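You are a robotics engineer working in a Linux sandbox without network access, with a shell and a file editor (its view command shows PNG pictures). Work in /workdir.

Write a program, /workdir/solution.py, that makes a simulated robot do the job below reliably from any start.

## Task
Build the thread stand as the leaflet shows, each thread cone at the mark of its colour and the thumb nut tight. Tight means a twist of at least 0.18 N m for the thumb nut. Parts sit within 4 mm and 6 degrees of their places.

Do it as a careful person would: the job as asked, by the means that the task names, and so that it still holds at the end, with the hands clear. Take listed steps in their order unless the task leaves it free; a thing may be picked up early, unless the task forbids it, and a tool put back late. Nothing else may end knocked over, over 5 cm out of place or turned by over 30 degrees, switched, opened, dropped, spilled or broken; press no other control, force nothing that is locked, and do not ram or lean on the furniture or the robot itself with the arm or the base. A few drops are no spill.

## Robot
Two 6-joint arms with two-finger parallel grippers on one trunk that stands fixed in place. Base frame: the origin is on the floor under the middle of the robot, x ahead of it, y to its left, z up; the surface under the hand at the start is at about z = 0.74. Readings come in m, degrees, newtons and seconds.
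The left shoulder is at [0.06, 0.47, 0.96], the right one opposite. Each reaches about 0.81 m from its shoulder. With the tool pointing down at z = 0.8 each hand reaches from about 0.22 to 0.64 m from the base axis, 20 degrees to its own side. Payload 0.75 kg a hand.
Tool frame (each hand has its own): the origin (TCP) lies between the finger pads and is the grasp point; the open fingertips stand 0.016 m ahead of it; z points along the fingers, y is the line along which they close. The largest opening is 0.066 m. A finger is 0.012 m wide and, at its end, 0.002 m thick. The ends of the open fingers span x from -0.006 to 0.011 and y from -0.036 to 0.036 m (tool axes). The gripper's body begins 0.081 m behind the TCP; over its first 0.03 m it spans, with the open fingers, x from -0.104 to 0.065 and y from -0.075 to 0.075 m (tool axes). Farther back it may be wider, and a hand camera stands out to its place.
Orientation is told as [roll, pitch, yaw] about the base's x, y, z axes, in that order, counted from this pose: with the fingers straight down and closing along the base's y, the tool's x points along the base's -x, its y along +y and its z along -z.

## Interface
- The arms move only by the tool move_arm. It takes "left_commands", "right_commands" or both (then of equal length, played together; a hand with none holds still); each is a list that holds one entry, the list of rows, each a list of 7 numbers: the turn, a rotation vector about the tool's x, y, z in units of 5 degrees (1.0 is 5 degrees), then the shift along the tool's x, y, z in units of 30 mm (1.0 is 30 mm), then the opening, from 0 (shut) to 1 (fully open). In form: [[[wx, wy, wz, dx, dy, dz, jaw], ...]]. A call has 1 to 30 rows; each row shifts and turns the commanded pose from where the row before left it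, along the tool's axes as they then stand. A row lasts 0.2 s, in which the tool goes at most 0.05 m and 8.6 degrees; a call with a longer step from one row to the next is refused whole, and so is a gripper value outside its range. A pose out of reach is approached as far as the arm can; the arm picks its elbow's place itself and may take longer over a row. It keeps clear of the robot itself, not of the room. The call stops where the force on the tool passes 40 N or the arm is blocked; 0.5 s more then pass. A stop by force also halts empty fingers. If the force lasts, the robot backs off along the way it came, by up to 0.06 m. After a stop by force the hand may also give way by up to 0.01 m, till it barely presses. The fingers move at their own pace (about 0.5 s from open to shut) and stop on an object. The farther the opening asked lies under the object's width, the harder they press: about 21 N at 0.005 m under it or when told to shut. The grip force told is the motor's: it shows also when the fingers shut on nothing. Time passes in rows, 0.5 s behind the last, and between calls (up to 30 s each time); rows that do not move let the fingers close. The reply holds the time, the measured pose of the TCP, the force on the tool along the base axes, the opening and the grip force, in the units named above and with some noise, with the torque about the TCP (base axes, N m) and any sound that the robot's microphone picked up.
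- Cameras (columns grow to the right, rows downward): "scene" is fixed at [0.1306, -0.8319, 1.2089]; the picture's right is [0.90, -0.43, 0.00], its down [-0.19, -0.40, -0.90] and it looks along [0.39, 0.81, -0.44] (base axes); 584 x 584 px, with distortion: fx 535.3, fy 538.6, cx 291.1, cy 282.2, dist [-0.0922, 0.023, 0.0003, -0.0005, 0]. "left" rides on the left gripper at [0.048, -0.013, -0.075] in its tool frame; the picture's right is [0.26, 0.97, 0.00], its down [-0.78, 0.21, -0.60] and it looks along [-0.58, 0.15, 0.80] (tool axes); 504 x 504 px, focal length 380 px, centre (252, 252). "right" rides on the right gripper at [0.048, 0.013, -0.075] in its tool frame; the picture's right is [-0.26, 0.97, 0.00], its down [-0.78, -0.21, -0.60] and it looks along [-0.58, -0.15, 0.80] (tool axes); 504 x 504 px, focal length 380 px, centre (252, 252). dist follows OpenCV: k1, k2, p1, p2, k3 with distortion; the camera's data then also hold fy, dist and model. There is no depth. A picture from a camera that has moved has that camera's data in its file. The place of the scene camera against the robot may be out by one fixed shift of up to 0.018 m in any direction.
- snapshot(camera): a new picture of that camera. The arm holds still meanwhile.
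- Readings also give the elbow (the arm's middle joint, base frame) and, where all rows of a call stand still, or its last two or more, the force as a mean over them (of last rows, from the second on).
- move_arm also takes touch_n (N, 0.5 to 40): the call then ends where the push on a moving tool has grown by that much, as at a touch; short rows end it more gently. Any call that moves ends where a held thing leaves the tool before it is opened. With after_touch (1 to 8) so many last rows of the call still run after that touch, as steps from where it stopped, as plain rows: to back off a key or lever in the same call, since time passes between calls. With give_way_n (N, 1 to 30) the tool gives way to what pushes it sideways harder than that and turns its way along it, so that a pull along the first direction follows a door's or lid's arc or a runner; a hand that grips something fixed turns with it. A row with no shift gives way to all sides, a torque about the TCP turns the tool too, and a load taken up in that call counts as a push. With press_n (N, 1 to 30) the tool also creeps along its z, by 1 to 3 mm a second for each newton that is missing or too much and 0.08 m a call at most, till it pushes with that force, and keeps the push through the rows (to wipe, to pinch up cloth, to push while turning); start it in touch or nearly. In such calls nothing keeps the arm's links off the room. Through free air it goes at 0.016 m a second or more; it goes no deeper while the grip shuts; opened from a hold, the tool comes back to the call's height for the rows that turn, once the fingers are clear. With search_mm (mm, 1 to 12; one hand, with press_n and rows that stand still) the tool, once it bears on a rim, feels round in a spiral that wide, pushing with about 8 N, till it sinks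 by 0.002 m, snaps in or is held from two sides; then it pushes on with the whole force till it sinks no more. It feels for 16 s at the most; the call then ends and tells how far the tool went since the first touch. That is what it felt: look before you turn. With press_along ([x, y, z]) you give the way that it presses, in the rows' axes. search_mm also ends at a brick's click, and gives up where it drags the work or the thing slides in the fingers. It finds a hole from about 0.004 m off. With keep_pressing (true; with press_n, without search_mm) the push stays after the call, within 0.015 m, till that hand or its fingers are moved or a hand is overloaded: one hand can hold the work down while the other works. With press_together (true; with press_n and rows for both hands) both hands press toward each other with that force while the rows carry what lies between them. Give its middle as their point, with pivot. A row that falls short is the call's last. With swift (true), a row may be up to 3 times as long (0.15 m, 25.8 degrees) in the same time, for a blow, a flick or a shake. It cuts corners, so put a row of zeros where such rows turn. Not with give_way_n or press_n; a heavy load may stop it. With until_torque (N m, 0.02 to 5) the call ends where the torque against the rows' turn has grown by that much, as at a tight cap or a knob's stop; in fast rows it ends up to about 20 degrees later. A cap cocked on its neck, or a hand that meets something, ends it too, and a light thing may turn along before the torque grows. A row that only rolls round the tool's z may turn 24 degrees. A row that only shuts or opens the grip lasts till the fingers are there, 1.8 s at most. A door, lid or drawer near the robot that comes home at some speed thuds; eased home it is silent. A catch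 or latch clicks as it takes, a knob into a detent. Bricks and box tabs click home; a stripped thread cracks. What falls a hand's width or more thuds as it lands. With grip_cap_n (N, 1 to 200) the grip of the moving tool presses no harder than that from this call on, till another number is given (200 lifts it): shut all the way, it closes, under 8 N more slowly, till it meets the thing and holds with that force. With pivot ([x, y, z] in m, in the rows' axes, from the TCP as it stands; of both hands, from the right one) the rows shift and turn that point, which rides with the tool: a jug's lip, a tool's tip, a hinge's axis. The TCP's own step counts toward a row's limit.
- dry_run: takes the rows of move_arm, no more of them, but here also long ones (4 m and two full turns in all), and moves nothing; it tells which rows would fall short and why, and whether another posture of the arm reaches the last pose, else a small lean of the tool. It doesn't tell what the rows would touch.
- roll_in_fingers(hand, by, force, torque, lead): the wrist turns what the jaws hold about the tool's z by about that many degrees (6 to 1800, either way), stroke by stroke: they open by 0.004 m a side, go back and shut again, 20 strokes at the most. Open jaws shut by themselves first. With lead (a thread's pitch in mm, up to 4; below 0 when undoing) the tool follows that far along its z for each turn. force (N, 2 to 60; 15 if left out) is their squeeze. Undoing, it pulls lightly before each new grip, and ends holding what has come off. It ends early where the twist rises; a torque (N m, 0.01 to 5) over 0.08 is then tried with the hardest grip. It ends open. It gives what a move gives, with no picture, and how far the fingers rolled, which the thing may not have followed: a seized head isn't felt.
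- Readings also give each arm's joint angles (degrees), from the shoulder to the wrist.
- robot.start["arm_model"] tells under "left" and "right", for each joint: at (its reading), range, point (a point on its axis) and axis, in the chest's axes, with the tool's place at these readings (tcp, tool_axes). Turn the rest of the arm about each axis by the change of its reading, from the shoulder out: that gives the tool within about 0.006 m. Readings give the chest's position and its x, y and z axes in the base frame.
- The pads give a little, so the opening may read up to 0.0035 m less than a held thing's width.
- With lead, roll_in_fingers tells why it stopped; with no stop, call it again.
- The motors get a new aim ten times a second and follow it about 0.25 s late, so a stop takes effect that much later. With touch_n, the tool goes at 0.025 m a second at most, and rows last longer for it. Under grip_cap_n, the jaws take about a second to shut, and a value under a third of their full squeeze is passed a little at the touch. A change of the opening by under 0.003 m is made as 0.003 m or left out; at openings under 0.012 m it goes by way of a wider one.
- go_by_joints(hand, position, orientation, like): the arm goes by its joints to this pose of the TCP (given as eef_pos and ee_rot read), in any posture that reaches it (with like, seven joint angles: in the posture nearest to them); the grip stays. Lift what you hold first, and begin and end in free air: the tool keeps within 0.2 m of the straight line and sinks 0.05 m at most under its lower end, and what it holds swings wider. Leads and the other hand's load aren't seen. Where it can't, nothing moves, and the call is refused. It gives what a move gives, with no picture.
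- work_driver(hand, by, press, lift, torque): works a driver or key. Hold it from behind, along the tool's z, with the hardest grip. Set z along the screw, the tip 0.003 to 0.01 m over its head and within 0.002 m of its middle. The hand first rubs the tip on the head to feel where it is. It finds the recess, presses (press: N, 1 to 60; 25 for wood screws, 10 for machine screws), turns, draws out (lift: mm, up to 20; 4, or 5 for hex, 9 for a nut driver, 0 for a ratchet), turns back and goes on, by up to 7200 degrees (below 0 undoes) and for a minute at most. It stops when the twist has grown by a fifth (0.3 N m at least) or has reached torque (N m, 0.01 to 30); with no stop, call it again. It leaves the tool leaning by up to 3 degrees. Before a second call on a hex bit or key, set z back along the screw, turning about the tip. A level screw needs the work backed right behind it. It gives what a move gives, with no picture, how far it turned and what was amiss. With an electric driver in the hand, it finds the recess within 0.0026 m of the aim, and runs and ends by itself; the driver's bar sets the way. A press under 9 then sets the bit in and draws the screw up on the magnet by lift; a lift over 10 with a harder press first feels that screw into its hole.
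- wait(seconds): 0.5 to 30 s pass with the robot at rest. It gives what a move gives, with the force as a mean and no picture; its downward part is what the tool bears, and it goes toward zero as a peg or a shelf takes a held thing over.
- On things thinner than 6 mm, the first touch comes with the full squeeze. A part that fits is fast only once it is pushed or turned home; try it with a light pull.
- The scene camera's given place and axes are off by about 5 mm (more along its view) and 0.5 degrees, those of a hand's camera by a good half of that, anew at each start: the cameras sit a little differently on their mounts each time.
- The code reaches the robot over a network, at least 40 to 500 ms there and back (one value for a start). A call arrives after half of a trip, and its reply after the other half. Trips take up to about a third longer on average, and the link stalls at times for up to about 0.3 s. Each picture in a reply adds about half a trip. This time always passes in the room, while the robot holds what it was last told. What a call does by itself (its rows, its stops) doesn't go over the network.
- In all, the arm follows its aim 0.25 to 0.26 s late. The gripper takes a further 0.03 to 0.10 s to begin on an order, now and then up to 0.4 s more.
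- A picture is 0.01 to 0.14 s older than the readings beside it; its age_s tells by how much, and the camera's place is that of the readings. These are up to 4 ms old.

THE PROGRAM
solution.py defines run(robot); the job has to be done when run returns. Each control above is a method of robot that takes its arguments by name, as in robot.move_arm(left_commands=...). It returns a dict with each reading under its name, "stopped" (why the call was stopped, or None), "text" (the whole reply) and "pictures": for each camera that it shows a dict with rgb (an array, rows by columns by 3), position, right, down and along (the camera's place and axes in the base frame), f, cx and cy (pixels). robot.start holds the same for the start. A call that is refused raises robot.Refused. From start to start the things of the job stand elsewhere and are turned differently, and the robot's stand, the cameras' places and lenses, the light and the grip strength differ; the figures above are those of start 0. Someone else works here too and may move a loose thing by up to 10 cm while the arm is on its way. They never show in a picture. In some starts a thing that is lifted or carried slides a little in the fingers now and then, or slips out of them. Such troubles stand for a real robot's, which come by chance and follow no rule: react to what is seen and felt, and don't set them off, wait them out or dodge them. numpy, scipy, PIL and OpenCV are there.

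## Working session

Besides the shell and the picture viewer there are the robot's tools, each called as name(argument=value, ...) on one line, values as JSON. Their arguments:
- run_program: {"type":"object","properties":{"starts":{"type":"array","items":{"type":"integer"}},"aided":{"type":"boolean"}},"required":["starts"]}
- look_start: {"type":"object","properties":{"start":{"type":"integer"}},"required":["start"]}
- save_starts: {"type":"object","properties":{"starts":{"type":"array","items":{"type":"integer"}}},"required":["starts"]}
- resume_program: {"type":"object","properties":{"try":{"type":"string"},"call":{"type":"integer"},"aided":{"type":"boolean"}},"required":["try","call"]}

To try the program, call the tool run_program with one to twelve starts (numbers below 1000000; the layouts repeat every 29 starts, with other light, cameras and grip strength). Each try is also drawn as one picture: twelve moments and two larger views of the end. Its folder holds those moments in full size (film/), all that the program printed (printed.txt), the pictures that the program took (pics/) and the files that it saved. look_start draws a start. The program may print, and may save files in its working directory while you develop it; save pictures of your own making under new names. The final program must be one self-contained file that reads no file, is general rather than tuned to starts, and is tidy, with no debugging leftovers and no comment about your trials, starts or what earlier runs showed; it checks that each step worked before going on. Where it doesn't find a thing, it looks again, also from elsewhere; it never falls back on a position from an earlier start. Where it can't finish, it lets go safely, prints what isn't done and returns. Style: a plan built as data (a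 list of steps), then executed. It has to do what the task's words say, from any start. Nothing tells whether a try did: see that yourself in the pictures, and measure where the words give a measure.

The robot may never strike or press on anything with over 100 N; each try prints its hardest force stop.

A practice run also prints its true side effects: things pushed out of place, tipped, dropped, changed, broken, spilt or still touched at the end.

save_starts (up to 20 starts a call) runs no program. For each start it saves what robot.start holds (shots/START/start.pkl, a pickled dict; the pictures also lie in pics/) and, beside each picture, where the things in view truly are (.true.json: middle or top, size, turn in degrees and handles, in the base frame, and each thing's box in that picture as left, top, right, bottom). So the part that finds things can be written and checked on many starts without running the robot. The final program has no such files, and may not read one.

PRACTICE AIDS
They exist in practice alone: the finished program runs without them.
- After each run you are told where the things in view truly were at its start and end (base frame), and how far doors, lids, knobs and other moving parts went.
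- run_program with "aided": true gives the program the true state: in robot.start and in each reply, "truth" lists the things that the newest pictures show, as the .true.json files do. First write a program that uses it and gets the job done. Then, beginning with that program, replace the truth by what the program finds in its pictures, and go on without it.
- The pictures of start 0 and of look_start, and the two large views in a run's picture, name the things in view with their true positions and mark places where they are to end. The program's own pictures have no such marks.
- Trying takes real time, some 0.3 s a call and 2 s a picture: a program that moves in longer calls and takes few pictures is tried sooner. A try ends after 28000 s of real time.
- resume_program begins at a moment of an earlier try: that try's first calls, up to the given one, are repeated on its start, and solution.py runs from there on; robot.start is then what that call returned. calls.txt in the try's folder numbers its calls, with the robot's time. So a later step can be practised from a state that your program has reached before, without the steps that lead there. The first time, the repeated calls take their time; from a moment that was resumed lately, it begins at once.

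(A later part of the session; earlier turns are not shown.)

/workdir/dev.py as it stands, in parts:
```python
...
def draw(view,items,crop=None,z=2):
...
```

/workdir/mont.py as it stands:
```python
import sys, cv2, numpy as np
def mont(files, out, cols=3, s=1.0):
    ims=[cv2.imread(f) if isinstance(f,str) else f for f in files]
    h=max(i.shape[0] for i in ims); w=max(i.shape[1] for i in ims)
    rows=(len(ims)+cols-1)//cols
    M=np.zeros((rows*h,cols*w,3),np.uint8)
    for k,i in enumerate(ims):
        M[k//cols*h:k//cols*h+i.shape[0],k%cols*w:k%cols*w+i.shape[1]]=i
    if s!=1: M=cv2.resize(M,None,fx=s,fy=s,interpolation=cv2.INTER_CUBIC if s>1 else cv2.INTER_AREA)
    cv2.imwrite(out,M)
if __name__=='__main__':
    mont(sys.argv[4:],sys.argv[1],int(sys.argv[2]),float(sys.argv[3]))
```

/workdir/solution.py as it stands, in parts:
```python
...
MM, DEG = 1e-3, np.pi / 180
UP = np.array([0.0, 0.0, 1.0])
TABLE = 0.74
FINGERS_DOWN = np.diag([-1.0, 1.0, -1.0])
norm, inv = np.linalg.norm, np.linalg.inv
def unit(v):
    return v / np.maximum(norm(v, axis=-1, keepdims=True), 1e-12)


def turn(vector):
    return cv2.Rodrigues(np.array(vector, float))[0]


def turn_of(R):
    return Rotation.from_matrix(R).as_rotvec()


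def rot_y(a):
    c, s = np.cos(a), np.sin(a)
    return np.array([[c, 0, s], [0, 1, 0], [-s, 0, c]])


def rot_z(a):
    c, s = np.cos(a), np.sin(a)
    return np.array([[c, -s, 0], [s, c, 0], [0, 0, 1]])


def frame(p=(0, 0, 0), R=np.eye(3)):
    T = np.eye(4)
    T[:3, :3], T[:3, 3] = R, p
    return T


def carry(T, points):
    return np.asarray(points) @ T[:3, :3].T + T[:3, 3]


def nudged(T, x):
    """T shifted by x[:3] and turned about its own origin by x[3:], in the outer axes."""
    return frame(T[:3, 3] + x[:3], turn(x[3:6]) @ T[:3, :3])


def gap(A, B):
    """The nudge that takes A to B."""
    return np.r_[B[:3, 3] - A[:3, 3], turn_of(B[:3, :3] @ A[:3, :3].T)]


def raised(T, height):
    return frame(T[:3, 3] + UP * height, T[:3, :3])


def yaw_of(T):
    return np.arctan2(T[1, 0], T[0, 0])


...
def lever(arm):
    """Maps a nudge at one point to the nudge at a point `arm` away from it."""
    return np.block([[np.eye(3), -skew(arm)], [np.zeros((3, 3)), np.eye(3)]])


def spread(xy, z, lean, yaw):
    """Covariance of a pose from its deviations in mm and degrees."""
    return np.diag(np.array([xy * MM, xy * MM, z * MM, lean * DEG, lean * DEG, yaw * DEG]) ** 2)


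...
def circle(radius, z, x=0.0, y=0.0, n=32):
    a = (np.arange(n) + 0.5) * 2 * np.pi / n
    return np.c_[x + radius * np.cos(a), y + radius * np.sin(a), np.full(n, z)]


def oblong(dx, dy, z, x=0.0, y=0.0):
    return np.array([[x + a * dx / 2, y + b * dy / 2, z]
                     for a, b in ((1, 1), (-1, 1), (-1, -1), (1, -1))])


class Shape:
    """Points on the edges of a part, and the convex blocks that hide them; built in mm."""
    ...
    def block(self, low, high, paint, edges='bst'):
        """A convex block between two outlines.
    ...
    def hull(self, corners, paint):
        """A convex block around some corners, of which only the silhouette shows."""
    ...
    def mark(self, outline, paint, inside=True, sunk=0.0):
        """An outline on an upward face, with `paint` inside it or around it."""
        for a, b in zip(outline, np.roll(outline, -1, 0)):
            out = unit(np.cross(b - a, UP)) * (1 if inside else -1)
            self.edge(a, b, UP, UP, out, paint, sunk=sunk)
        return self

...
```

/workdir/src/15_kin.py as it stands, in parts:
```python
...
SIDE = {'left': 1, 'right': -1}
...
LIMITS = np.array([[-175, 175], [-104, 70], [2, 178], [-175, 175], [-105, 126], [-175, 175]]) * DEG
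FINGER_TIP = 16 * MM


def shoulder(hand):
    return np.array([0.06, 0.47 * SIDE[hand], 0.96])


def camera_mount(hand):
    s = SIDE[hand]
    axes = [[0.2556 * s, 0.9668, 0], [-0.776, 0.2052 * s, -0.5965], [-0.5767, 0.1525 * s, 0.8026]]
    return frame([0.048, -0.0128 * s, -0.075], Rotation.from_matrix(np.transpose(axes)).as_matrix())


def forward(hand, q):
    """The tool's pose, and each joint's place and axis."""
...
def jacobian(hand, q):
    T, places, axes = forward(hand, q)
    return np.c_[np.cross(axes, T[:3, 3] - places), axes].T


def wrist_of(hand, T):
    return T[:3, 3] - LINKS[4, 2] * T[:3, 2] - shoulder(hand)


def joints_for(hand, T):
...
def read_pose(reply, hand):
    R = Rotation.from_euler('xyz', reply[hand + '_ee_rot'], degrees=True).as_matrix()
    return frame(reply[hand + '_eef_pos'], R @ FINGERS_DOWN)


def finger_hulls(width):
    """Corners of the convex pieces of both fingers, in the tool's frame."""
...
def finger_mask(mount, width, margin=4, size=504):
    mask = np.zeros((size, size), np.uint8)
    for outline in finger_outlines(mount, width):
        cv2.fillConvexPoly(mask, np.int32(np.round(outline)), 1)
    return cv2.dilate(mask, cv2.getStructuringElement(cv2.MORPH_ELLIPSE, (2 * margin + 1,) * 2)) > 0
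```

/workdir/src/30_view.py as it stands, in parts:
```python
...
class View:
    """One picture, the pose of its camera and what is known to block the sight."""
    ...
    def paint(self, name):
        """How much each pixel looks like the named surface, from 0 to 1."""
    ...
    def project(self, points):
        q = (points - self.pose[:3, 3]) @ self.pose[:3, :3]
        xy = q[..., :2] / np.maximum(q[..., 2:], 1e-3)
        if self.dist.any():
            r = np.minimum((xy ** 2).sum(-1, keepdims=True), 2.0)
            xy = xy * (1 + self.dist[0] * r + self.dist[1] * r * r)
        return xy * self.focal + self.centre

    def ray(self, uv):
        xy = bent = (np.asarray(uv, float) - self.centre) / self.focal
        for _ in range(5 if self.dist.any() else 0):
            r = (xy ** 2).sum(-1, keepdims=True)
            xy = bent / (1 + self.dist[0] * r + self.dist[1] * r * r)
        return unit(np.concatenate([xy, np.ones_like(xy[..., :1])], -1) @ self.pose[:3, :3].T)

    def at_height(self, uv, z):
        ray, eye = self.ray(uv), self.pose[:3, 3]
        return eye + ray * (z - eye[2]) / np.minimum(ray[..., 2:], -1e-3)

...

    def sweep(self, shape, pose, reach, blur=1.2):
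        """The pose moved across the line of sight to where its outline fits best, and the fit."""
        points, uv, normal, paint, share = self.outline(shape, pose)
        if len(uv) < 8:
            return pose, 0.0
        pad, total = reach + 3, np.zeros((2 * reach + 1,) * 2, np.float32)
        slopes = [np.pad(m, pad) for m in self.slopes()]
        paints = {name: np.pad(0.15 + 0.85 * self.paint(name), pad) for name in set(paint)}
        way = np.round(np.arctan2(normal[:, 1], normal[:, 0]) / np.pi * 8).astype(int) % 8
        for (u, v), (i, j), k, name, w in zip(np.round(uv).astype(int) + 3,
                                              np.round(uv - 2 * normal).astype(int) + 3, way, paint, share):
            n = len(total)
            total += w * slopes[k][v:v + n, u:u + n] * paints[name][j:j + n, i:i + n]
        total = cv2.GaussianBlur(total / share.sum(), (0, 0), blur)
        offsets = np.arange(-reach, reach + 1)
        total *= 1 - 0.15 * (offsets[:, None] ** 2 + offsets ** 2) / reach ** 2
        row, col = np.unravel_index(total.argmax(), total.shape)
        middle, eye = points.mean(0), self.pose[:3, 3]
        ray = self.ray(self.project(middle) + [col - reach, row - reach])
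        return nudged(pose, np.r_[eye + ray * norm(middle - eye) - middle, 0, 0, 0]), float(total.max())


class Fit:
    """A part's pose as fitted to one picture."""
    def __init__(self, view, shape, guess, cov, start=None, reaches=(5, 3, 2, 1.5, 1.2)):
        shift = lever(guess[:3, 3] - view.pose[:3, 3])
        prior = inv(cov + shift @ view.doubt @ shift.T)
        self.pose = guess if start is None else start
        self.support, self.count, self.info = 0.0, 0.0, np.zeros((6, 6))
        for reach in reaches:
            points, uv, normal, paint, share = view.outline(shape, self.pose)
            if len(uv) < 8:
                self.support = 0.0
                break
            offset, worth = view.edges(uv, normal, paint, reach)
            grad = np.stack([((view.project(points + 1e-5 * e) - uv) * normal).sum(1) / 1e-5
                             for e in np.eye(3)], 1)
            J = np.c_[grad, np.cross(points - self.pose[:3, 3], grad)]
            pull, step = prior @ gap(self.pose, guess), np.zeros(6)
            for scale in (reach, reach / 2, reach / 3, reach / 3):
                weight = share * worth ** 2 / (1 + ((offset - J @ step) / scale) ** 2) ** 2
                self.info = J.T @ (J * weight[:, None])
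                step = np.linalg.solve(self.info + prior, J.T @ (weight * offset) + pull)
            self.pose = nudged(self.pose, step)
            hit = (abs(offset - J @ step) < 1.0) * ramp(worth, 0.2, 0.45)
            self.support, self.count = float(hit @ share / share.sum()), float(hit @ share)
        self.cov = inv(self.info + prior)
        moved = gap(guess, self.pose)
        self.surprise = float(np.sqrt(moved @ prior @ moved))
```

```bash
cd /workdir
cat >> src/15_kin.py <<'EOF'

def weight_torques(hand, q):
    """What the links' weight does to each joint, N m."""
    T, places, axes = forward(hand, q)
    centres = [(places[1] + places[2]) / 2, (places[2] + places[4]) / 2, places[4] + 0.07 * T[:3, 2]]
    torques = np.zeros(6)
    for centre, weight, last in zip(centres, (5.0, 5.0, 5.5), (1, 2, 4)):
        moments = np.cross(centre - places[:last + 1], -weight * UP)
        torques[:last + 1] += (moments * axes[:last + 1]).sum(1)
    return torques


def tool_pose(p, azimuth, tilt):
    """The tool at p, its fingers leaning from straight down by `tilt` toward `azimuth`."""
    return frame(p, rot_z(azimuth) @ rot_y(-tilt) @ FINGERS_DOWN)


def bearing(hand, p):
    return np.arctan2(*(p - shoulder(hand))[1::-1])


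def reachable(hand, T):
    """Joint angles for a pose that the arm takes with some ease, else None."""
    if norm(wrist_of(hand, T)) > REACH:
        return None
    q = joints_for(hand, T)
    free = (q > LIMITS[:, 0] + 6 * DEG).all() and (q < LIMITS[:, 1] - 6 * DEG).all()
    return q if free and q[4] > 14 * DEG and abs(q[3]) < 80 * DEG else None


def body_balls(width):
    """Balls (x, y, z, radius) that fill the gripper, in the tool's frame."""
    balls = []
    for wedge in finger_hulls(width)[::2]:
        balls += [(*(a + (b - a) * t), 0) for a, b in zip(wedge[:4], wedge[4:])
                  for t in (0, 0.12, 0.25, 0.4, 0.6, 0.8, 1, 1.25)]
    balls += [(x, y, -0.093, 0.013) for x in (-0.008, 0.018) for y in np.linspace(-0.063, 0.063, 7)]
    balls += [(0.051, y, -0.085, 0.016) for y in (-0.014, 0.014)]
    balls += [(x, y, -0.115, 0.022) for x in (-0.05, -0.083) for y in (-0.012, 0.012)]
    return np.array(balls + [(0, 0, z, 0.04) for z in (-0.13, -0.165, -0.2)])

EOF
python - <<'EOF'
s=open('/workdir/src/15_kin.py').read()
s=s.replace("FINGER_TIP = 16 * MM\n","""STIFFNESS = np.array([43.0, 265.0, 227.0, 10.0, 37.0, 10.0])      # N m a radian
PLAY = np.array([0.25, 0.5, 0.38, 0.1, 0.12, 0.18]) * DEG         # lag of each joint from friction
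REACH = 0.598                                                     # shoulder to wrist
FULL_OPENING = 0.066
""")
open('/workdir/src/15_kin.py','w').write(s)
s=open('/workdir/src/30_view.py').read()
s=s.replace('''    def sweep(self, shape, pose, reach, blur=1.2):
        """The pose moved across the line of sight to where its outline fits best, and the fit."""''','''    def sweep(self, shape, pose, reach, blur=1.2, level=True):
        """The pose shifted (level, or across the sight) to where its outline fits best, and how well."""''')
s=s.replace('''        ray = self.ray(self.project(middle) + [col - reach, row - reach])
        return nudged(pose, np.r_[eye + ray * norm(middle - eye) - middle, 0, 0, 0]), float(total.max())''','''        pixel = self.project(middle) + [col - reach, row - reach]
        place = self.at_height(pixel, middle[2]) if level else eye + self.ray(pixel) * norm(middle - eye)
        return nudged(pose, np.r_[place - middle, 0, 0, 0]), float(total.max())''')
s=s.replace("        self.cov = inv(self.info + prior)\n","        self.view, self.cov = view, inv(self.info + prior)\n")
open('/workdir/src/30_view.py','w').write(s)
EOF
cat > src/40_calib.py <<'EOF'

# ------------------------------------------------------------------ calibration

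def finger_shape():
    shape = Shape(0.8)
    for wedge in finger_hulls(FULL_OPENING)[::2]:
        shape.hull(wedge / MM, 'black')
    keep = shape.data[:, 2] > -0.036
    shape.data, shape.paint = shape.data[keep], shape.paint[keep]
    return shape


class Calibration:
    """Where the hands and their cameras truly are, learnt from pictures of the base and the fingers.

    Each arm has 14 unknowns: six joint offsets, the give of shoulder and elbow, the camera's seat.
    Each place at which the base was seen adds three: x, y and yaw.
    """

    MEAN = np.r_[np.zeros(7), 0.12 * DEG, np.zeros(6)]
    DEVIATION = np.r_[np.array([1.5, 0.8, 0.8, 3, 2, 2, 0.04, 0.08]) * DEG, [2.2 * MM] * 3, [0.2 * DEG] * 3]
    SCATTER = spread(0.3, 0.3, 0.06, 0.06)

    def __init__(self):
        self.x = np.tile(self.MEAN, 2)
        self.cov = np.diag(np.tile(self.DEVIATION, 2) ** 2)
        self.sightings, self.seats = [], {hand: [] for hand in SIDE}

    @staticmethod
    def span(hand):
        return slice(0, 14) if hand == 'left' else slice(14, 28)

    def error(self, hand, q):
        """True joint angles less the motors' readings."""
        x = self.x[self.span(hand)]
        return x[:6] + np.r_[0, x[6:8], 0, 0, 0] * weight_torques(hand, q)

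    def mount(self, hand):
        return nudged(camera_mount(hand), self.x[self.span(hand)][8:])

    def camera(self, hand, q):
        """The camera's pose at these motor angles, and how it hangs on the unknowns."""
        true = q + self.error(hand, q)
        tool = forward(hand, true)[0]
        pose = tool @ self.mount(hand)
        J = lever(pose[:3, 3] - tool[:3, 3]) @ jacobian(hand, true)
        H = np.zeros((6, len(self.x)))
        H[:, self.span(hand)] = np.c_[J, J[:, 1:3] * weight_torques(hand, q)[1:3], np.kron(np.eye(2), tool[:3, :3])]
        return pose, H

    def doubt(self, hand, q):
        H = self.camera(hand, q)[1]
        return H @ self.cov @ H.T + self.SCATTER

    def base(self, first=-3):
        x, y, yaw = self.x[first:][:3]
        return frame([x, y, TABLE], rot_z(yaw))

    def new_place(self, pose):
        self.x = np.r_[self.x, pose[:2, 3], yaw_of(pose)]
        self.cov = np.pad(self.cov, (0, 3))
        self.cov[-3:, -3:] = np.diag([0.05, 0.05, 0.1]) ** 2

    def misfit(self, hand, q, seen, info, first):
        """One sighting's residual, its slope and its noise."""
        camera, H = self.camera(hand, q)
        base = camera @ seen
        shift = lever(base[:3, 3] - camera[:3, 3])
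        H = -shift @ H
        H[[0, 1, 5], [first, first + 1, first + 2]] = 1
        return gap(self.base(first), base), H, inv(info + inv(spread(50, 50, 30, 30))) + shift @ self.SCATTER @ shift.T

    def add(self, hand, q, fit):
        sighting = (hand, q, inv(fit.view.pose) @ fit.pose, fit.info)
        if len(self.x) > 28:
            residual, H, noise = self.misfit(*sighting, len(self.x) - 3)
        if len(self.x) == 28 or residual @ np.linalg.solve(H @ self.cov @ H.T + noise, residual) > 120:
            self.new_place(fit.pose)
        self.sightings.append((*sighting, len(self.x) - 3))
        self.solve()

    def add_fingers(self, hand, picture):
        view, shape = View(picture, camera_mount(hand), spread(2.5, 2.5, 0.25, 0.25)), finger_shape()
        start = view.sweep(shape, np.eye(4), 30, level=False)[0]
        fit = Fit(view, shape, np.eye(4), np.zeros((6, 6)), start, (10, 8, 6, 4, 3, 2, 1.5))
        if fit.support > 0.6:
            self.seats[hand].append(gap(view.pose, inv(fit.pose) @ view.pose))
            self.solve()

    def solve(self):
        extra = len(self.x) - 28
        for _ in range(3):
            info = np.diag(np.r_[np.tile(self.DEVIATION, 2) ** -2, np.ones(extra)])
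            pull = info @ np.r_[np.tile(self.MEAN, 2) - self.x[:28], np.zeros(extra)]
            for hand, seats in self.seats.items():
                if seats:
                    part = np.arange(28)[self.span(hand)][8:]
                    weight = 1 / np.diag(spread(0.35, 0.5, 0.15, 0.15))
                    info[part, part] += weight
                    pull[part] += weight * (np.median(seats, 0) - self.x[part])
            for sighting in self.sightings:
                residual, H, noise = self.misfit(*sighting)
                weight = inv(noise + H @ self.cov @ H.T)
                weight = inv(noise) / (1 + residual @ weight @ residual / 30)
                info += H.T @ weight @ H
                pull += H.T @ weight @ residual
            self.x = self.x + np.linalg.solve(info, pull)
        self.cov = inv(info)

EOF
cat > src/45_arm.py <<'EOF'

# ------------------------------------------------------------------ moving an arm

class Trouble(Exception):
    """A step did not work; it may be tried again."""


class Arm:
    """One arm, moved in true (calibrated) terms, with its sag and friction allowed for."""

    def __init__(self, robot, hand, calibration):
        self.robot, self.hand, self.calibration = robot, hand, calibration
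        self.jaw, self.held, self.in_hand = 1.0, None, None
        self.home = joints_for(hand, tool_pose([0.3, 0.47 * SIDE[hand], 1.04], 0, 0))
        self.read(robot.start)
        self.aim = self.motors - self.sag(self.motors)

    def read(self, reply):
        self.reply, self.width = reply, reply[self.hand + '_width']
        self.motors = joints_for(self.hand, read_pose(reply, self.hand))

    @property
    def q(self):
        return self.motors + self.calibration.error(self.hand, self.motors)

    @property
    def pose(self):
        return forward(self.hand, self.q)[0]

    def sag(self, q):
        return weight_torques(self.hand, q) / STIFFNESS

    def aims(self, path, force=None):
        """Motor aims that take the true joints along a path, pushing with `force` at the TCP."""
        aims, reached, lead = [], self.motors, self.aim + self.sag(self.motors) - self.motors
        for q in path:
            q = q - self.calibration.error(self.hand, q)
            moving = abs(q - reached) > 0.05 * DEG
            lead = np.where(moving, PLAY * np.sign(q - reached), np.clip(lead, -PLAY, PLAY))
            reached = np.where(moving, q, reached)
            push = 0 if force is None else jacobian(self.hand, q).T @ np.r_[force, 0, 0, 0][:6] / STIFFNESS
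            aims.append(reached - self.sag(q) + lead + push)
        return aims

    def rows(self, aims, splits=None):
        """The rows of move_arm for a list of aims, and the aim that each row ends at."""
        rows, ends, at = [], [], self.aim
        for aim in aims:
            T0 = forward(self.hand, at)[0]
            step = gap(T0, forward(self.hand, aim)[0])
            n = splits or int(max(norm(step[:3]) / 0.04, norm(step[3:]) / (7 * DEG))) + 1
            for k in range(1, n + 1):
                ends.append(at + (aim - at) * k / n)
                T1 = forward(self.hand, ends[-1])[0]
                d, T0 = inv(T0) @ T1, T1
                rows.append(np.r_[turn_of(d[:3, :3]) / (5 * DEG), d[:3, 3] / 0.03, self.jaw].tolist())
            at = aim
        return rows, ends

    def take(self, reply, aim):
        """Takes in the reply to a call that should have ended at `aim`."""
        self.read(reply)
        if reply['stopped']:
            self.aim = self.motors.copy()
            raise Trouble(f"the {self.hand} arm was stopped: {reply['stopped']}")
        self.aim = aim

    def send(self, aims):
        rows, ends = self.rows(aims)
        for i in range(0, len(rows), 30):
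            reply = self.robot.move_arm(**{self.hand + '_commands': [rows[i:i + 30]]})
            self.take(reply, ends[i:i + 30][-1])

    def follow(self, path, free=True, force=None):
        """Goes along a path of true joint angles. In free air, the lag tells where the aim lies."""
        before = self.motors
        self.send(self.aims(path, force))
        if free:
            lead = self.aim + self.sag(self.motors) - self.motors
            slid = np.where(abs(self.motors - before) > 0.3 * DEG, np.clip(lead, -PLAY, PLAY), lead)
            slid = np.where(abs(lead) > PLAY, PLAY * np.sign(lead), slid)
            miss = path[-1] - self.q
            self.aim = self.aim - np.where(abs(self.motors - before) > 0.3 * DEG, 0.7 * miss, 0.7 * (lead - slid))

    def straight(self, goal, step, start=None):
        """Joint angles along a straight line of the tool."""
        start = self.pose if start is None else start
        move = gap(start, goal)
        n = int(max(norm(move[:3]) / step, norm(move[3:]) / (4 * DEG))) + 1
        poses = [nudged(start, move * k / n) for k in range(1, n + 1)]
        if max(norm(wrist_of(self.hand, T)) for T in poses) > REACH + 6 * MM:
            raise Trouble(f'out of the {self.hand} arm\'s reach')
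        return [joints_for(self.hand, T) for T in poses]

    def line(self, goal, step=10 * MM, **options):
        self.follow(self.straight(goal, step), **options)

    def settle(self, goal, point=(0, 0, 0), within=0.9 * MM, height=1.5 * MM, lean=0.8 * DEG, tries=10):
        """Brings a point that rides with the tool to its place, in the end by the wrist alone."""
        for _ in range(tries):
            pose = self.pose
            shift = lever(pose[:3, :3] @ point)
            miss = np.r_[carry(goal, point) - carry(pose, point), gap(pose, goal)[3:]]
            if norm(miss[:2]) < within and abs(miss[2]) < height and norm(miss[3:]) < lean:
                break
            weights = 1 / np.r_[within / 5, within / 5, height / 2, [lean / 2] * 3]
            J = weights[:, None] * (shift @ jacobian(self.hand, self.q))
            ease = np.diag((np.array([0.1, 0.12, 0.12, 0.6, 0.6, 1.0]) * DEG) ** -2.0)
            if norm(miss[:3]) > 3 * MM or abs(miss[2]) > height or norm(miss[3:]) > lean:
                ease = ease / 100
            self.follow([self.q + np.linalg.solve(J.T @ J + ease, J.T @ (weights * miss))])
        return norm((carry(goal, point) - carry(self.pose, point))[:2])

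    def grip(self, width, rows=3, **options):
        self.jaw = float(np.clip(width / FULL_OPENING, 0, 1))
        still = [[0.0] * 6 + [self.jaw]] * rows
        self.take(self.robot.move_arm(**{self.hand + '_commands': [still]}, **options), self.aim)

    def look(self):
        picture = self.robot.snapshot(camera=self.hand)['pictures'][self.hand]
        axes = Rotation.from_matrix(np.transpose([picture[k] for k in ('right', 'down', 'along')]))
        tool = frame(picture['position'], axes.as_matrix()) @ inv(camera_mount(self.hand))
        self.motors = joints_for(self.hand, tool)
        blind = finger_mask(self.calibration.mount(self.hand), self.width, 5)
        view = View(picture, self.calibration.camera(self.hand, self.motors)[0],
                    self.calibration.doubt(self.hand, self.motors), blind)
        view.picture = picture
        return view

EOF
cat > src/25_parts.py <<'EOF'

# ------------------------------------------------------------------ the parts (mm, z up from the foot)

COLOURS = ('blue', 'orange', 'red', 'green')
BOSSES = [(-12.0, 74.0 * (1.5 - i)) for i in range(4)]
BOSS_TOP, SOCKET, SOCKET_TOP = 31.8, (46.0, 0.0), 56.0


def base_shape():
    shape = Shape(2.5).block(oblong(135, 299.5, 0), oblong(135, 299.5, 11), 'grey', 'T')
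    for (x, y), colour in zip(BOSSES, COLOURS):
        shape.block(circle(11.95, 12, x, y), circle(11.95, BOSS_TOP, x, y), 'grey')
        shape.mark(circle(6.15, BOSS_TOP, x, y, 16), 'grey', inside=False)
        shape.mark(circle(4, BOSS_TOP - 1.8, x, y, 16), 'any', sunk=1.8)
        shape.mark(oblong(13.55, 57.7, 12, -55.1, y), colour)
    shape.block(oblong(30, 30, 12, *SOCKET), oblong(30, 30, SOCKET_TOP, *SOCKET), 'grey')
    shape.mark(oblong(19.9, 19.9, SOCKET_TOP, *SOCKET), 'grey', inside=False)
    shape.mark(oblong(15.9, 15.9, SOCKET_TOP - 2, *SOCKET), 'any', sunk=2)
    return shape.mark(oblong(18.2, 290.2, 12, -55), 'white')

EOF
cat > rec.py <<'EOF'

import pickle,time,traceback
np.set_printoptions(precision=3,suppress=True,linewidth=200)
VIEWS=[]; TAG=['']; LOGF=open('dev.txt','w')
def log(*a): print(*a,file=LOGF,flush=True)
_look=Arm.look
def _rec(self):
    v=_look(self); VIEWS.append(dict(tag=TAG[0],hand=self.hand,pic=dict(v.picture,rgb=cv2.imencode('.png',v.picture['rgb'])[1]),pose=v.pose,doubt=v.doubt,width=self.width,mount=self.calibration.mount(self.hand),tool=self.pose,motors=self.motors)); v.n=len(VIEWS)-1; return v
Arm.look=_rec
def dump(**k): pickle.dump(dict(views=VIEWS,**k),open('views.pkl','wb'))
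EOF
cat >> dev.py <<'EOF'
def load(run):
    D=pickle.load(open(glob.glob(f'/workdir/runs/{run}*/views.pkl')[0],'rb'))
    return D
def view_of(d):
    v=View(dict(d['pic'],rgb=cv2.imdecode(d['pic']['rgb'],1)),d['pose'],d['doubt'],finger_mask(d['mount'],d['width'],5)); v.tag=d['tag']; v.d=d; return v
EOF
cat > e9.py <<'EOF'
def viewpoint(hand,target,az,tilt,dist,pixel=(252,140)):
    R=tool_pose(target,az,tilt); m=camera_mount(hand); ray=unit(np.r_[(np.array(pixel)-251.5)/379.6,1])
    return frame(target-R[:3,:3]@(m[:3,3]+m[:3,:3]@ray*dist),R[:3,:3])
def glide(a,q):
    q0=a.q; n=int(max(norm(forward(a.hand,q)[0][:3,3]-a.pose[:3,3])/.03,abs(q-q0).max()/(5*DEG)))+1
    a.follow([q0+(q-q0)*k/n for k in range(1,n+1)]+[q])
def run(robot):
    cal=Calibration(); arms={h:Arm(robot,h,cal) for h in SIDE}; sh=base_shape(); rng=np.random.default_rng(0)
    TR=robot.start['truth']; b=[t for t in TR if 'base' in t['name']][0]; B=frame([*b['centre'][:2],TABLE],rot_z((b['yaw']+90)*DEG))
    try:
      for a in arms.values(): glide(a,a.home)
      for h,a in arms.items():
        C=[]
        for k in range(1500):
            t=carry(B,[-.02,rng.uniform(-.08,.08),.02]); T=viewpoint(h,t,-SIDE[h]*rng.uniform(-40,80)*DEG,rng.uniform(-15,35)*DEG,rng.uniform(.24,.38)); q=reachable(h,T)
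            if q is not None and T[2,3]>.93 and .26<T[0,3]<B[0,3]+.01: C.append(q)
        log(h,len(C)); C=C[:80]
        for k in range(8):
            q=max(C,key=lambda q:np.linalg.slogdet(cal.doubt(h,q)+4*cal.SCATTER)[1]); glide(a,q); TAG[0]='cal'
            v=a.look(); cal.add_fingers(h,v.picture); G=cal.base() if len(cal.x)>28 else B; best=None
            for d in (0,-.012,.012):
              for an in (0,-3,3):
                if best is not None and best.support>.8: break
                ax=v.pose[:3,2]; S=frame(v.pose[:3,3]+turn(ax*an*DEG)@(G[:3,3]-v.pose[:3,3])+ax*d,turn(ax*an*DEG)@G[:3,:3])
                f=Fit(v,sh,G,spread(10,5,2,2),v.sweep(sh,S,50,2,False)[0],(8,6,5,4,3,2,1.5,1.2,1.2))
                if best is None or f.support>best.support: best=f
            log(h,k,round(best.support,2),gap(G,best.pose)/[MM,MM,MM,DEG,DEG,DEG],len(cal.x),'lag',(a.q-q)/DEG)
            if best.support>.7: cal.add(h,a.motors,best)
        log(cal.x[cal.span(h)]/([DEG]*8+[MM]*3+[DEG]*3),cal.base()[:2,3],B[:2,3]); glide(a,a.home)
      def near(n): return min([t for t in TR if n in t['name']],key=lambda t:t['centre'][0])
      def views(h,tag,t,L):
        a=arms[h]; t=np.array(t)
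        for az,tilt,dist in L:
            T=viewpoint(h,t,bearing(h,t)+az*DEG,tilt*DEG,dist,(252,170)); q=reachable(h,T)
            if q is None: log('skip',tag,az,tilt); continue
            up=raised(T,max(0,.95-T[2,3])); qu=reachable(h,up)
            if qu is None: log('skip2',tag,az,tilt); continue
            glide(a,qu); a.line(T,.02); e0=gap(a.pose,T)[:3]/MM; n0=a.reply['t']; e=a.settle(T,(0,0,.05)); log(tag,e0,'->',round(e/MM,1),round(a.reply['t']-n0,1)); TAG[0]=tag; a.look(); a.line(up,.03)
      p=np.array([t['centre'] for t in TR if 'pin' in t['name']]); p=p[np.argsort(-p[:,1])]; d=unit(p[1]-p[0])
      views('right','plate',near('plate')['centre'],[(0,0,.14),(30,-20,.14),(-30,20,.17)])
      views('right','pin',p[0]+d*.05+[0,0,.0],[(0,0,.23),(-20,20,.22),(0,-20,.24)])
      views('right','mast',p[0]+d*.165+[0,0,.06],[(0,0,.19),(-25,25,.19),(25,15,.19),(0,-25,.19)])
      views('right','nut',[.418,-.385,.75],[(-40,0,.13),(-60,-20,.13),(-40,20,.16)])
      views('right','guide',[.26,.0,.75],[(0,-20,.26),(-30,-5,.26),(20,-30,.24)])
      glide(arms['right'],arms['right'].home)
      views('left','holder',near('holder')['centre'],[(0,0,.15),(30,-20,.15),(-30,20,.17)])
      views('left','cone',near('cone'[:0]+'thread cone')['centre'],[(0,0,.22),(30,-20,.22),(-20,25,.22)])
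      views('left','leaflet',[.55,.04,.85],[(10,20,.35),(30,10,.35)])
    except Exception: log(traceback.format_exc())
    dump(truth=TR)
EOF
cat src/*.py rec.py e9.py > solution.py; python -c "import ast;ast.parse(open('solution.py').read())"
```

```text
(no output)
```

run_program(starts=[0], aided=true)

```text
start 0: the program ran to its end; ended at 174 s after 94 calls; force stops 1, the hardest at 40 N; side effects: ts lower is still touched; picture: runs/012_start0/film.png
truly, at the start (base frame, m): thread stand base middle [0.404, 0.038, 0.768], turned -89.0 degrees; spool pin middle [0.5, -0.165, 0.796], turned -90.0 degrees; spool plate middle [0.313, -0.411, 0.744], turned 128.0 degrees; cone holder middle [0.342, 0.342, 0.759], turned -32.0 degrees; blue thread cone middle [0.432, 0.348, 0.795], turned -121.0 degrees; spool pin middle [0.5, -0.2, 0.796], turned -90.0 degrees; spool plate middle [0.336, -0.177, 0.744], turned -97.0 degrees; cone holder middle [0.276, 0.436, 0.759], turned -101.0 degrees; orange thread cone middle [0.668, 0.305, 0.795], turned 2.0 degrees; spool pin middle [0.5, -0.235, 0.796], turned -90.0 degrees; spool plate middle [0.328, -0.287, 0.744], turned 110.0 degrees; cone holder middle [0.501, 0.436, 0.759], turned 113.0 degrees; red thread cone middle [0.452, 0.25, 0.795], turned -112.0 degrees; spool pin middle [0.5, -0.27, 0.796], turned -90.0 degrees; spool plate middle [0.687, -0.333, 0.744], turned -16.0 degrees; cone holder middle [0.252, 0.374, 0.759], turned 54.0 degrees
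truly, at the end (base frame, m): thread stand base middle [0.404, 0.038, 0.768], turned -89.0 degrees; spool pin middle [0.5, -0.165, 0.796], turned -90.0 degrees; spool plate middle [0.313, -0.411, 0.744], turned 128.0 degrees; cone holder middle [0.342, 0.342, 0.759], turned -32.0 degrees; blue thread cone middle [0.432, 0.348, 0.795], turned -121.0 degrees; spool pin middle [0.5, -0.2, 0.796], turned -90.0 degrees; spool plate middle [0.336, -0.177, 0.744], turned -97.0 degrees; cone holder middle [0.276, 0.436, 0.759], turned -101.0 degrees; orange thread cone middle [0.668, 0.305, 0.795], turned 2.0 degrees; spool pin middle [0.5, -0.235, 0.796], turned -90.0 degrees; spool plate middle [0.328, -0.287, 0.744], turned 110.0 degrees; cone holder middle [0.501, 0.436, 0.759], turned 113.0 degrees; red thread cone middle [0.452, 0.25, 0.795], turned -112.0 degrees; spool pin middle [0.5, -0.27, 0.796], turned -90.0 degrees; spool plate middle [0.687, -0.333, 0.744], turned -16.0 degrees; cone holder middle [0.252, 0.374, 0.759], turned 54.0 degrees
```

```bash
cd /workdir; cat runs/012_start0/dev.txt
```

```text
left 627
left 0 0.96 [-3.181 21.371 -1.65   2.178  2.295  0.482] 28 lag [-0.221  0.292 -0.964  0.595  0.051  0.218]
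left 1 0.94 [-0.676 -0.217 -0.354 -0.159  0.08   0.053] 31 lag [ 0.033  0.362  0.207 -0.652  0.012 -0.074]
left 2 0.95 [-0.391 -0.036  0.1    0.005 -0.024 -0.031] 31 lag [ 0.216 -0.354  0.5   -0.132 -0.014  0.371]
left 3 0.96 [ 0.435 -0.147  0.323  0.041 -0.067 -0.001] 31 lag [-0.616 -0.855  1.268  0.643 -0.504 -0.394]
left 4 0.96 [ 0.204 -0.239  0.025 -0.118 -0.06  -0.023] 31 lag [ 0.136  0.829 -0.403 -0.395  0.117 -0.5  ]
left 5 0.96 [ 0.33   0.373  0.335  0.056 -0.044  0.056] 31 lag [-0.122 -1.314  2.15   0.931 -1.181 -0.104]
left 6 0.95 [-0.265  0.13   0.002 -0.002 -0.203  0.027] 31 lag [ 0.282  0.76  -0.208 -0.384 -0.057 -0.118]
left 7 0.95 [-0.117  0.168 -0.136  0.052 -0.18   0.014] 31 lag [ 0.167  0.582 -0.504 -0.101  0.378  0.533]
[-0.005  0.325 -0.411  1.576 -2.406 -1.126  0.008  0.109  1.159 -0.968 -0.344 -0.035  0.146 -0.011] [0.416 0.043] [0.404 0.038]
right 361
right 0 0.95 [-8.265  6.213  2.372  0.617 -1.117  1.673] 31 lag [-0.04  -0.169  0.069 -0.16  -0.371 -0.193]
right 1 0.95 [-1.783  0.297 -2.806 -0.128  0.094  0.323] 31 lag [-0.355  0.032  0.202  0.084 -0.066  0.483]
right 2 0.93 [ 0.3    0.425 -0.552  0.214 -0.327  0.04 ] 31 lag [ 0.134 -0.638  1.451 -0.07  -0.86  -0.119]
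right 3 0.95 [-0.147 -0.007 -0.062  0.107  0.075  0.065] 31 lag [ 0.074  0.368  0.151 -0.205 -0.177 -0.323]
right 4 0.95 [-0.081  0.356 -0.169  0.094 -0.095  0.089] 31 lag [ 0.045 -0.049 -0.02   0.116  0.138  0.748]
right 5 0.93 [-0.392 -0.712 -0.838 -0.027 -0.191 -0.01 ] 31 lag [ 0.181 -0.265  0.208 -0.054  0.01  -0.052]
right 6 0.94 [ 0.231 -0.218 -0.14   0.112 -0.186  0.053] 31 lag [ 0.051  0.535 -0.185  0.125 -0.262 -0.072]
right 7 0.96 [-0.182 -0.108  0.118  0.061  0.176  0.028] 31 lag [-0.137 -0.657  0.819 -0.394 -0.168 -0.188]
[-1.08  -0.005 -0.151  1.018  1.237  1.347  0.02   0.146  0.869  1.746 -3.064  0.099 -0.015  0.086] [0.406 0.035] [0.404 0.038]
plate [0.898 0.198 0.137] -> 0.8 1.5
plate [-0.359 -1.911 -0.767] -> 0.6 1.6
plate [0.814 0.478 1.051] -> 0.9 0.8
pin [-0.654 -0.12  -0.312] -> 0.3 3.1
pin [ 0.715 -1.575 -2.388] -> 0.6 0.8
skip pin 0 -20
mast [-0.072 -0.224 -0.635] -> 0.4 0.0
mast [-0.153 -1.329  0.333] -> 0.4 1.5
mast [-0.352 -0.606 -1.649] -> 0.0 0.7
mast [-0.159 -0.098 -0.918] -> 0.1 0.0
nut [ 0.414  0.342 -2.664] -> 0.4 0.8
Traceback (most recent call last):
  File "solution.py", line 787, in run
    views('right','nut',[.418,-.385,.75],[(-40,0,.13),(-60,-20,.13),(-40,20,.16)])
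    ~~~~~^^^^^^^^^^^^^^^^^^^^^^^^^^^^^^^^^^^^^^^^^^^^^^^^^^^^^^^^^^^^^^^^^^^^^^^^^
  File "solution.py", line 782, in views
    glide(a,qu); a.line(T,.02); e0=gap(a.pose,T)[:3]/MM; n0=a.reply['t']; e=a.settle(T,(0,0,.05)); log(tag,e0,'->',round(e/MM,1),round(a.reply['t']-n0,1)); TAG[0]=tag; a.look(); a.line(up,.03)
                 ~~~~~~^^^^^^^
  File "solution.py", line 701, in line
    self.follow(self.straight(goal, step), **options)
    ~~~~~~~~~~~^^^^^^^^^^^^^^^^^^^^^^^^^^^^^^^^^^^^^^
  File "solution.py", line 682, in follow
    self.send(self.aims(path, force))
    ~~~~~~~~~^^^^^^^^^^^^^^^^^^^^^^^^
  File "solution.py", line 677, in send
    self.take(reply, ends[i:i + 30][-1])
    ~~~~~~~~~^^^^^^^^^^^^^^^^^^^^^^^^^^^
  File "solution.py", line 670, in take
    raise Trouble(f"the {self.hand} arm was stopped: {reply['stopped']}")
<run_path>.Trouble: the right arm was stopped: stopped in row 8 (right hand): the force on the tool passed its limit at 40 N (the readings are from after the stop); the commanded pose is now the measured one
```

```bash
cd /workdir; python - <<'EOF'
s=open('src/45_arm.py').read()
a=s.index("    def aims(self"); b=s.index("    def rows(self")
s=s[:a]+'''    def aims(self, path, wrench=np.zeros(6)):
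        """Motor aims that take the true joints along a path, pushing with `wrench` at the TCP."""
        aims, reached, lead = [], self.motors, np.zeros(6)
        for q, load in zip(path, np.broadcast_to(wrench, (len(path), 6))):
            q = q - self.calibration.error(self.hand, q)
            moving = abs(q - reached) > 0.05 * DEG
            lead = np.where(moving, PLAY * np.sign(q - reached), lead)
            reached = np.where(moving, q, reached)
            torques = jacobian(self.hand, q).T @ load - weight_torques(self.hand, q)
            aims.append(reached + lead + self.bias + torques / STIFFNESS)
        return aims

'''+s[b:]
a=s.index("    def follow(self"); b=s.index("    def straight(self")
s=s[:a]+'''    def follow(self, path, free=True, wrench=np.zeros(6)):
        """Goes along a path of true joint angles. In free air it learns from what it falls short."""
        asked = abs(path[-1] - self.q) > 0.05 * DEG
        self.send(self.aims(path, wrench))
        if free:
            self.bias = np.clip(self.bias + 0.6 * asked * (path[-1] - self.q), -1.5 * DEG, 1.5 * DEG)

'''+s[b:]
a=s.index("    def sag(self"); b=s.index("    def aims(self"); s=s[:a]+s[b:]
s=s.replace("self.aim = self.motors - self.sag(self.motors)\n","self.aim, self.bias = self.motors, np.zeros(6)\n")
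s=s.replace("    def straight(self,",'''    def go_home_by_joints(self):
        """From any posture to the home pose; this also tells exactly what is commanded."""
        T = forward(self.hand, self.home)[0]
        like = np.insert(self.home / DEG * ([-1, 1, 1, -1, 1, -1] if self.hand == 'left' else 1), 2, 0)
        reply = self.robot.go_by_joints(hand=self.hand, position=T[:3, 3].tolist(),
                                        orientation=[0.0, 0.0, 0.0], like=like.tolist())
        self.take(reply, self.home)

    def straight(self,''')
open('src/45_arm.py','w').write(s)
EOF
cat > t9.py <<'EOF'
from dev import *
D=load('012'); V=[view_of(d) for d in D['views'] if d['tag']!='cal']
print([v.tag for v in V])
mont([draw(V[i],[],z=2)[330:1000,170:830] for i in (2,4,5,6,8,9)],'v/a.png',3,.85)
EOF
python t9.py
```

```text
['plate', 'plate', 'plate', 'pin', 'pin', 'mast', 'mast', 'mast', 'mast', 'nut']
```

View /workdir/v/a.png

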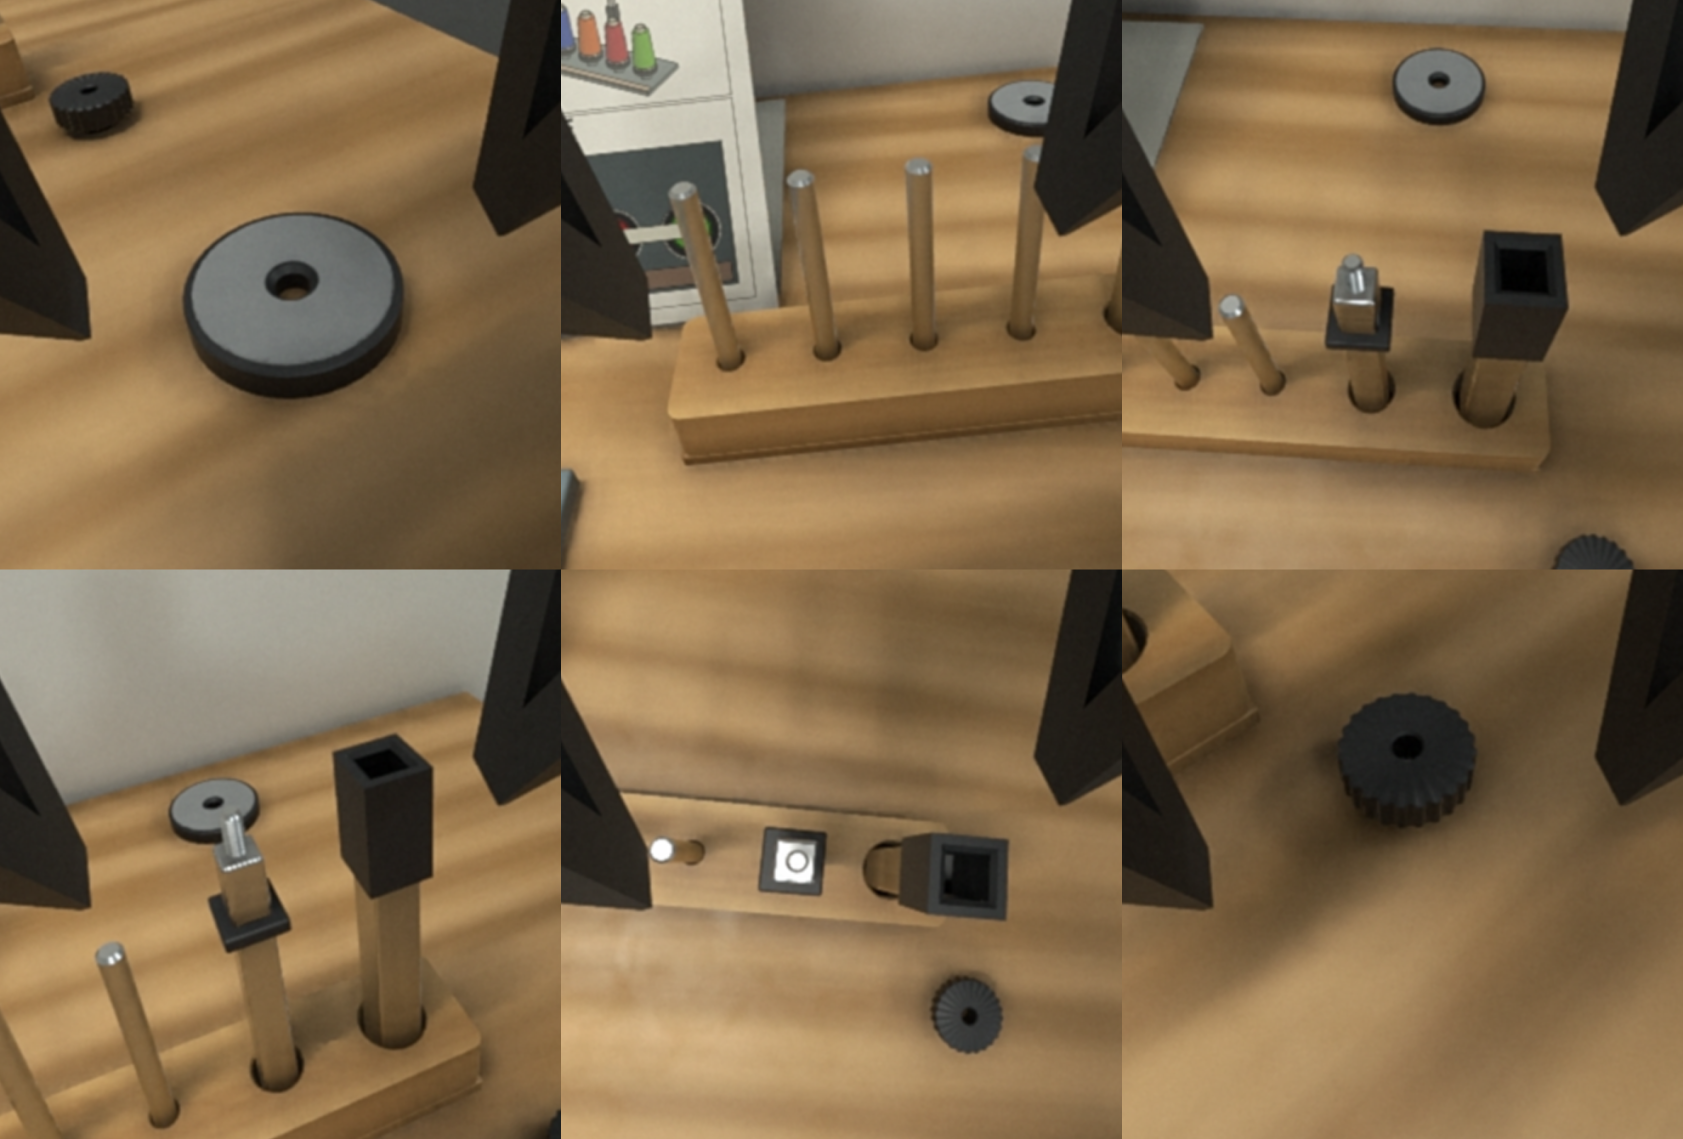

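```bash
cd /workdir; cat >> dev.py <<'EOF'
def tri(obs):
    A=np.zeros((3,3)); b=np.zeros(3)
    for v,uv in obs: r=v.ray(uv); M=np.eye(3)-np.outer(r,r); A+=M; b+=M@v.pose[:3,3]
    p=np.linalg.solve(A,b); return (p-[0,0,TABLE])/MM,round(max(norm(v.project(p)-uv) for v,uv in obs),1)
EOF
cat > t9.py <<'EOF'
from dev import *
D=load('012'); V=[view_of(d) for d in D['views'] if d['tag']!='cal']
O={2:(0,0),4:(561,0),5:(1122,0),6:(0,569.5),8:(561,569.5),9:(1122,569.5)}
def T(n,**k): print(n,*tri([(V[int(i[1])],503.5-(np.array([170,330])+(np.array(p)+.5-O[int(i[1])])/.85)/2) for i,p in k.items()]))
T('stud',v5=(1353,261),v6=(232,819),v8=(797,861)); T('sq',v5=(1356,283),v6=(238,853))
T('cFR',v5=(1391,343),v6=(225,941),v8=(822,893));T('cBR',v5=(1393,290),v6=(289,921),v8=(826,832));T('cFL',v5=(1327,341),v6=(209,901),v8=(760,888))
T('sBL',v5=(1484,232),v6=(397,735),v8=(933,835));T('sFR',v5=(1566,302),v6=(364,787),v8=(1005,918));T('sFL',v5=(1484,300),v6=(333,752),v8=(928,913))
T('sbFR',v5=(1543,360),v6=(373,897)); T('hu',v5=(1371,393),v6=(276,1068)); T('hl',v5=(1485,400),v6=(392,1020))
T('p4h',v5=(1271,381),v6=(163,1111),v8=(692,851),v4=(1021,329)); T('p4t',v5=(1231,305),v6=(110,953),v8=(661,849)); T('rackFR',v5=(1549,440),v6=(481,1038))
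T('nut',v2=(89,90),v8=(969,1016),v9=(1408,746))
v=V[4]
for n,p in dict(h1=(730,358),h2=(827,349),h3=(923,340),FL=(668,418),BL=(686,318)).items(): print(n,v.at_height(503.5-(np.array([170,330])+(np.array(p)+.5-O[4])/.85)/2,.74+.0305)/MM)
print([ (t['name'],t['centre'],t['size']) for t in D['truth'] if 'plate' in t['name']][:2])
import json
for st in range(29):
  for c in ('scene','left','right'):
    for t in json.load(open(f'shots/{st}/pics/000_{c}.true.json'))['things']:
        if not any(k in t['name'] for k in ('spool','cone','base')): print(st,t['name'],t['centre'],t['size'],t['yaw'],t['foot_top_z'])
EOF
python t9.py | head -40
```

```text
stud [ 497.946 -315.134  135.552] 1.5
sq [ 498.17 -315.31  123.  ] 0.4
cFR [ 489.593 -318.694  100.58 ] 27.4
cBR [ 509.29  -326.602   83.643] 8.6
cFL [ 487.542 -305.82   116.411] 9.7
sBL [ 502.605 -354.551  145.035] 25.2
sFR [ 488.923 -363.602  139.527] 27.3
sFL [ 486.388 -345.652  151.715] 12.7
sbFR [ 493.845 -364.236   89.242] 18.7
hu [ 495.23  -315.104   28.47 ] 1.6
hl [ 495.022 -360.303   27.61 ] 1.7
p4h [ 498.284 -274.932   26.779] 0.7
p4t [ 498.103 -275.048  103.394] 0.9
rackFR [ 482.793 -387.982   16.814] 1.4
nut [ 437.073 -399.347   15.207] 1.4
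h1 [ 497.006 -170.234  770.5  ]
h2 [ 496.098 -204.781  770.5  ]
h3 [ 495.243 -238.833  770.5  ]
FL [ 475.759 -151.561  770.5  ]
BL [ 518.106 -151.692  770.5  ]
[('spool plate', [0.313, -0.411, 0.744], [0.056, 0.056, 0.009]), ('spool plate', [0.336, -0.177, 0.744], [0.056, 0.056, 0.009])]
12 lower mast [0.525, -0.386, 0.813] [0.021, 0.021, 0.135] -90.0 [0.746, 0.881]
12 lower mast [0.525, -0.386, 0.813] [0.021, 0.021, 0.135] -90.0 [0.746, 0.881]
12 lower mast [0.525, -0.386, 0.813] [0.021, 0.021, 0.135] -90.0 [0.746, 0.881]
```

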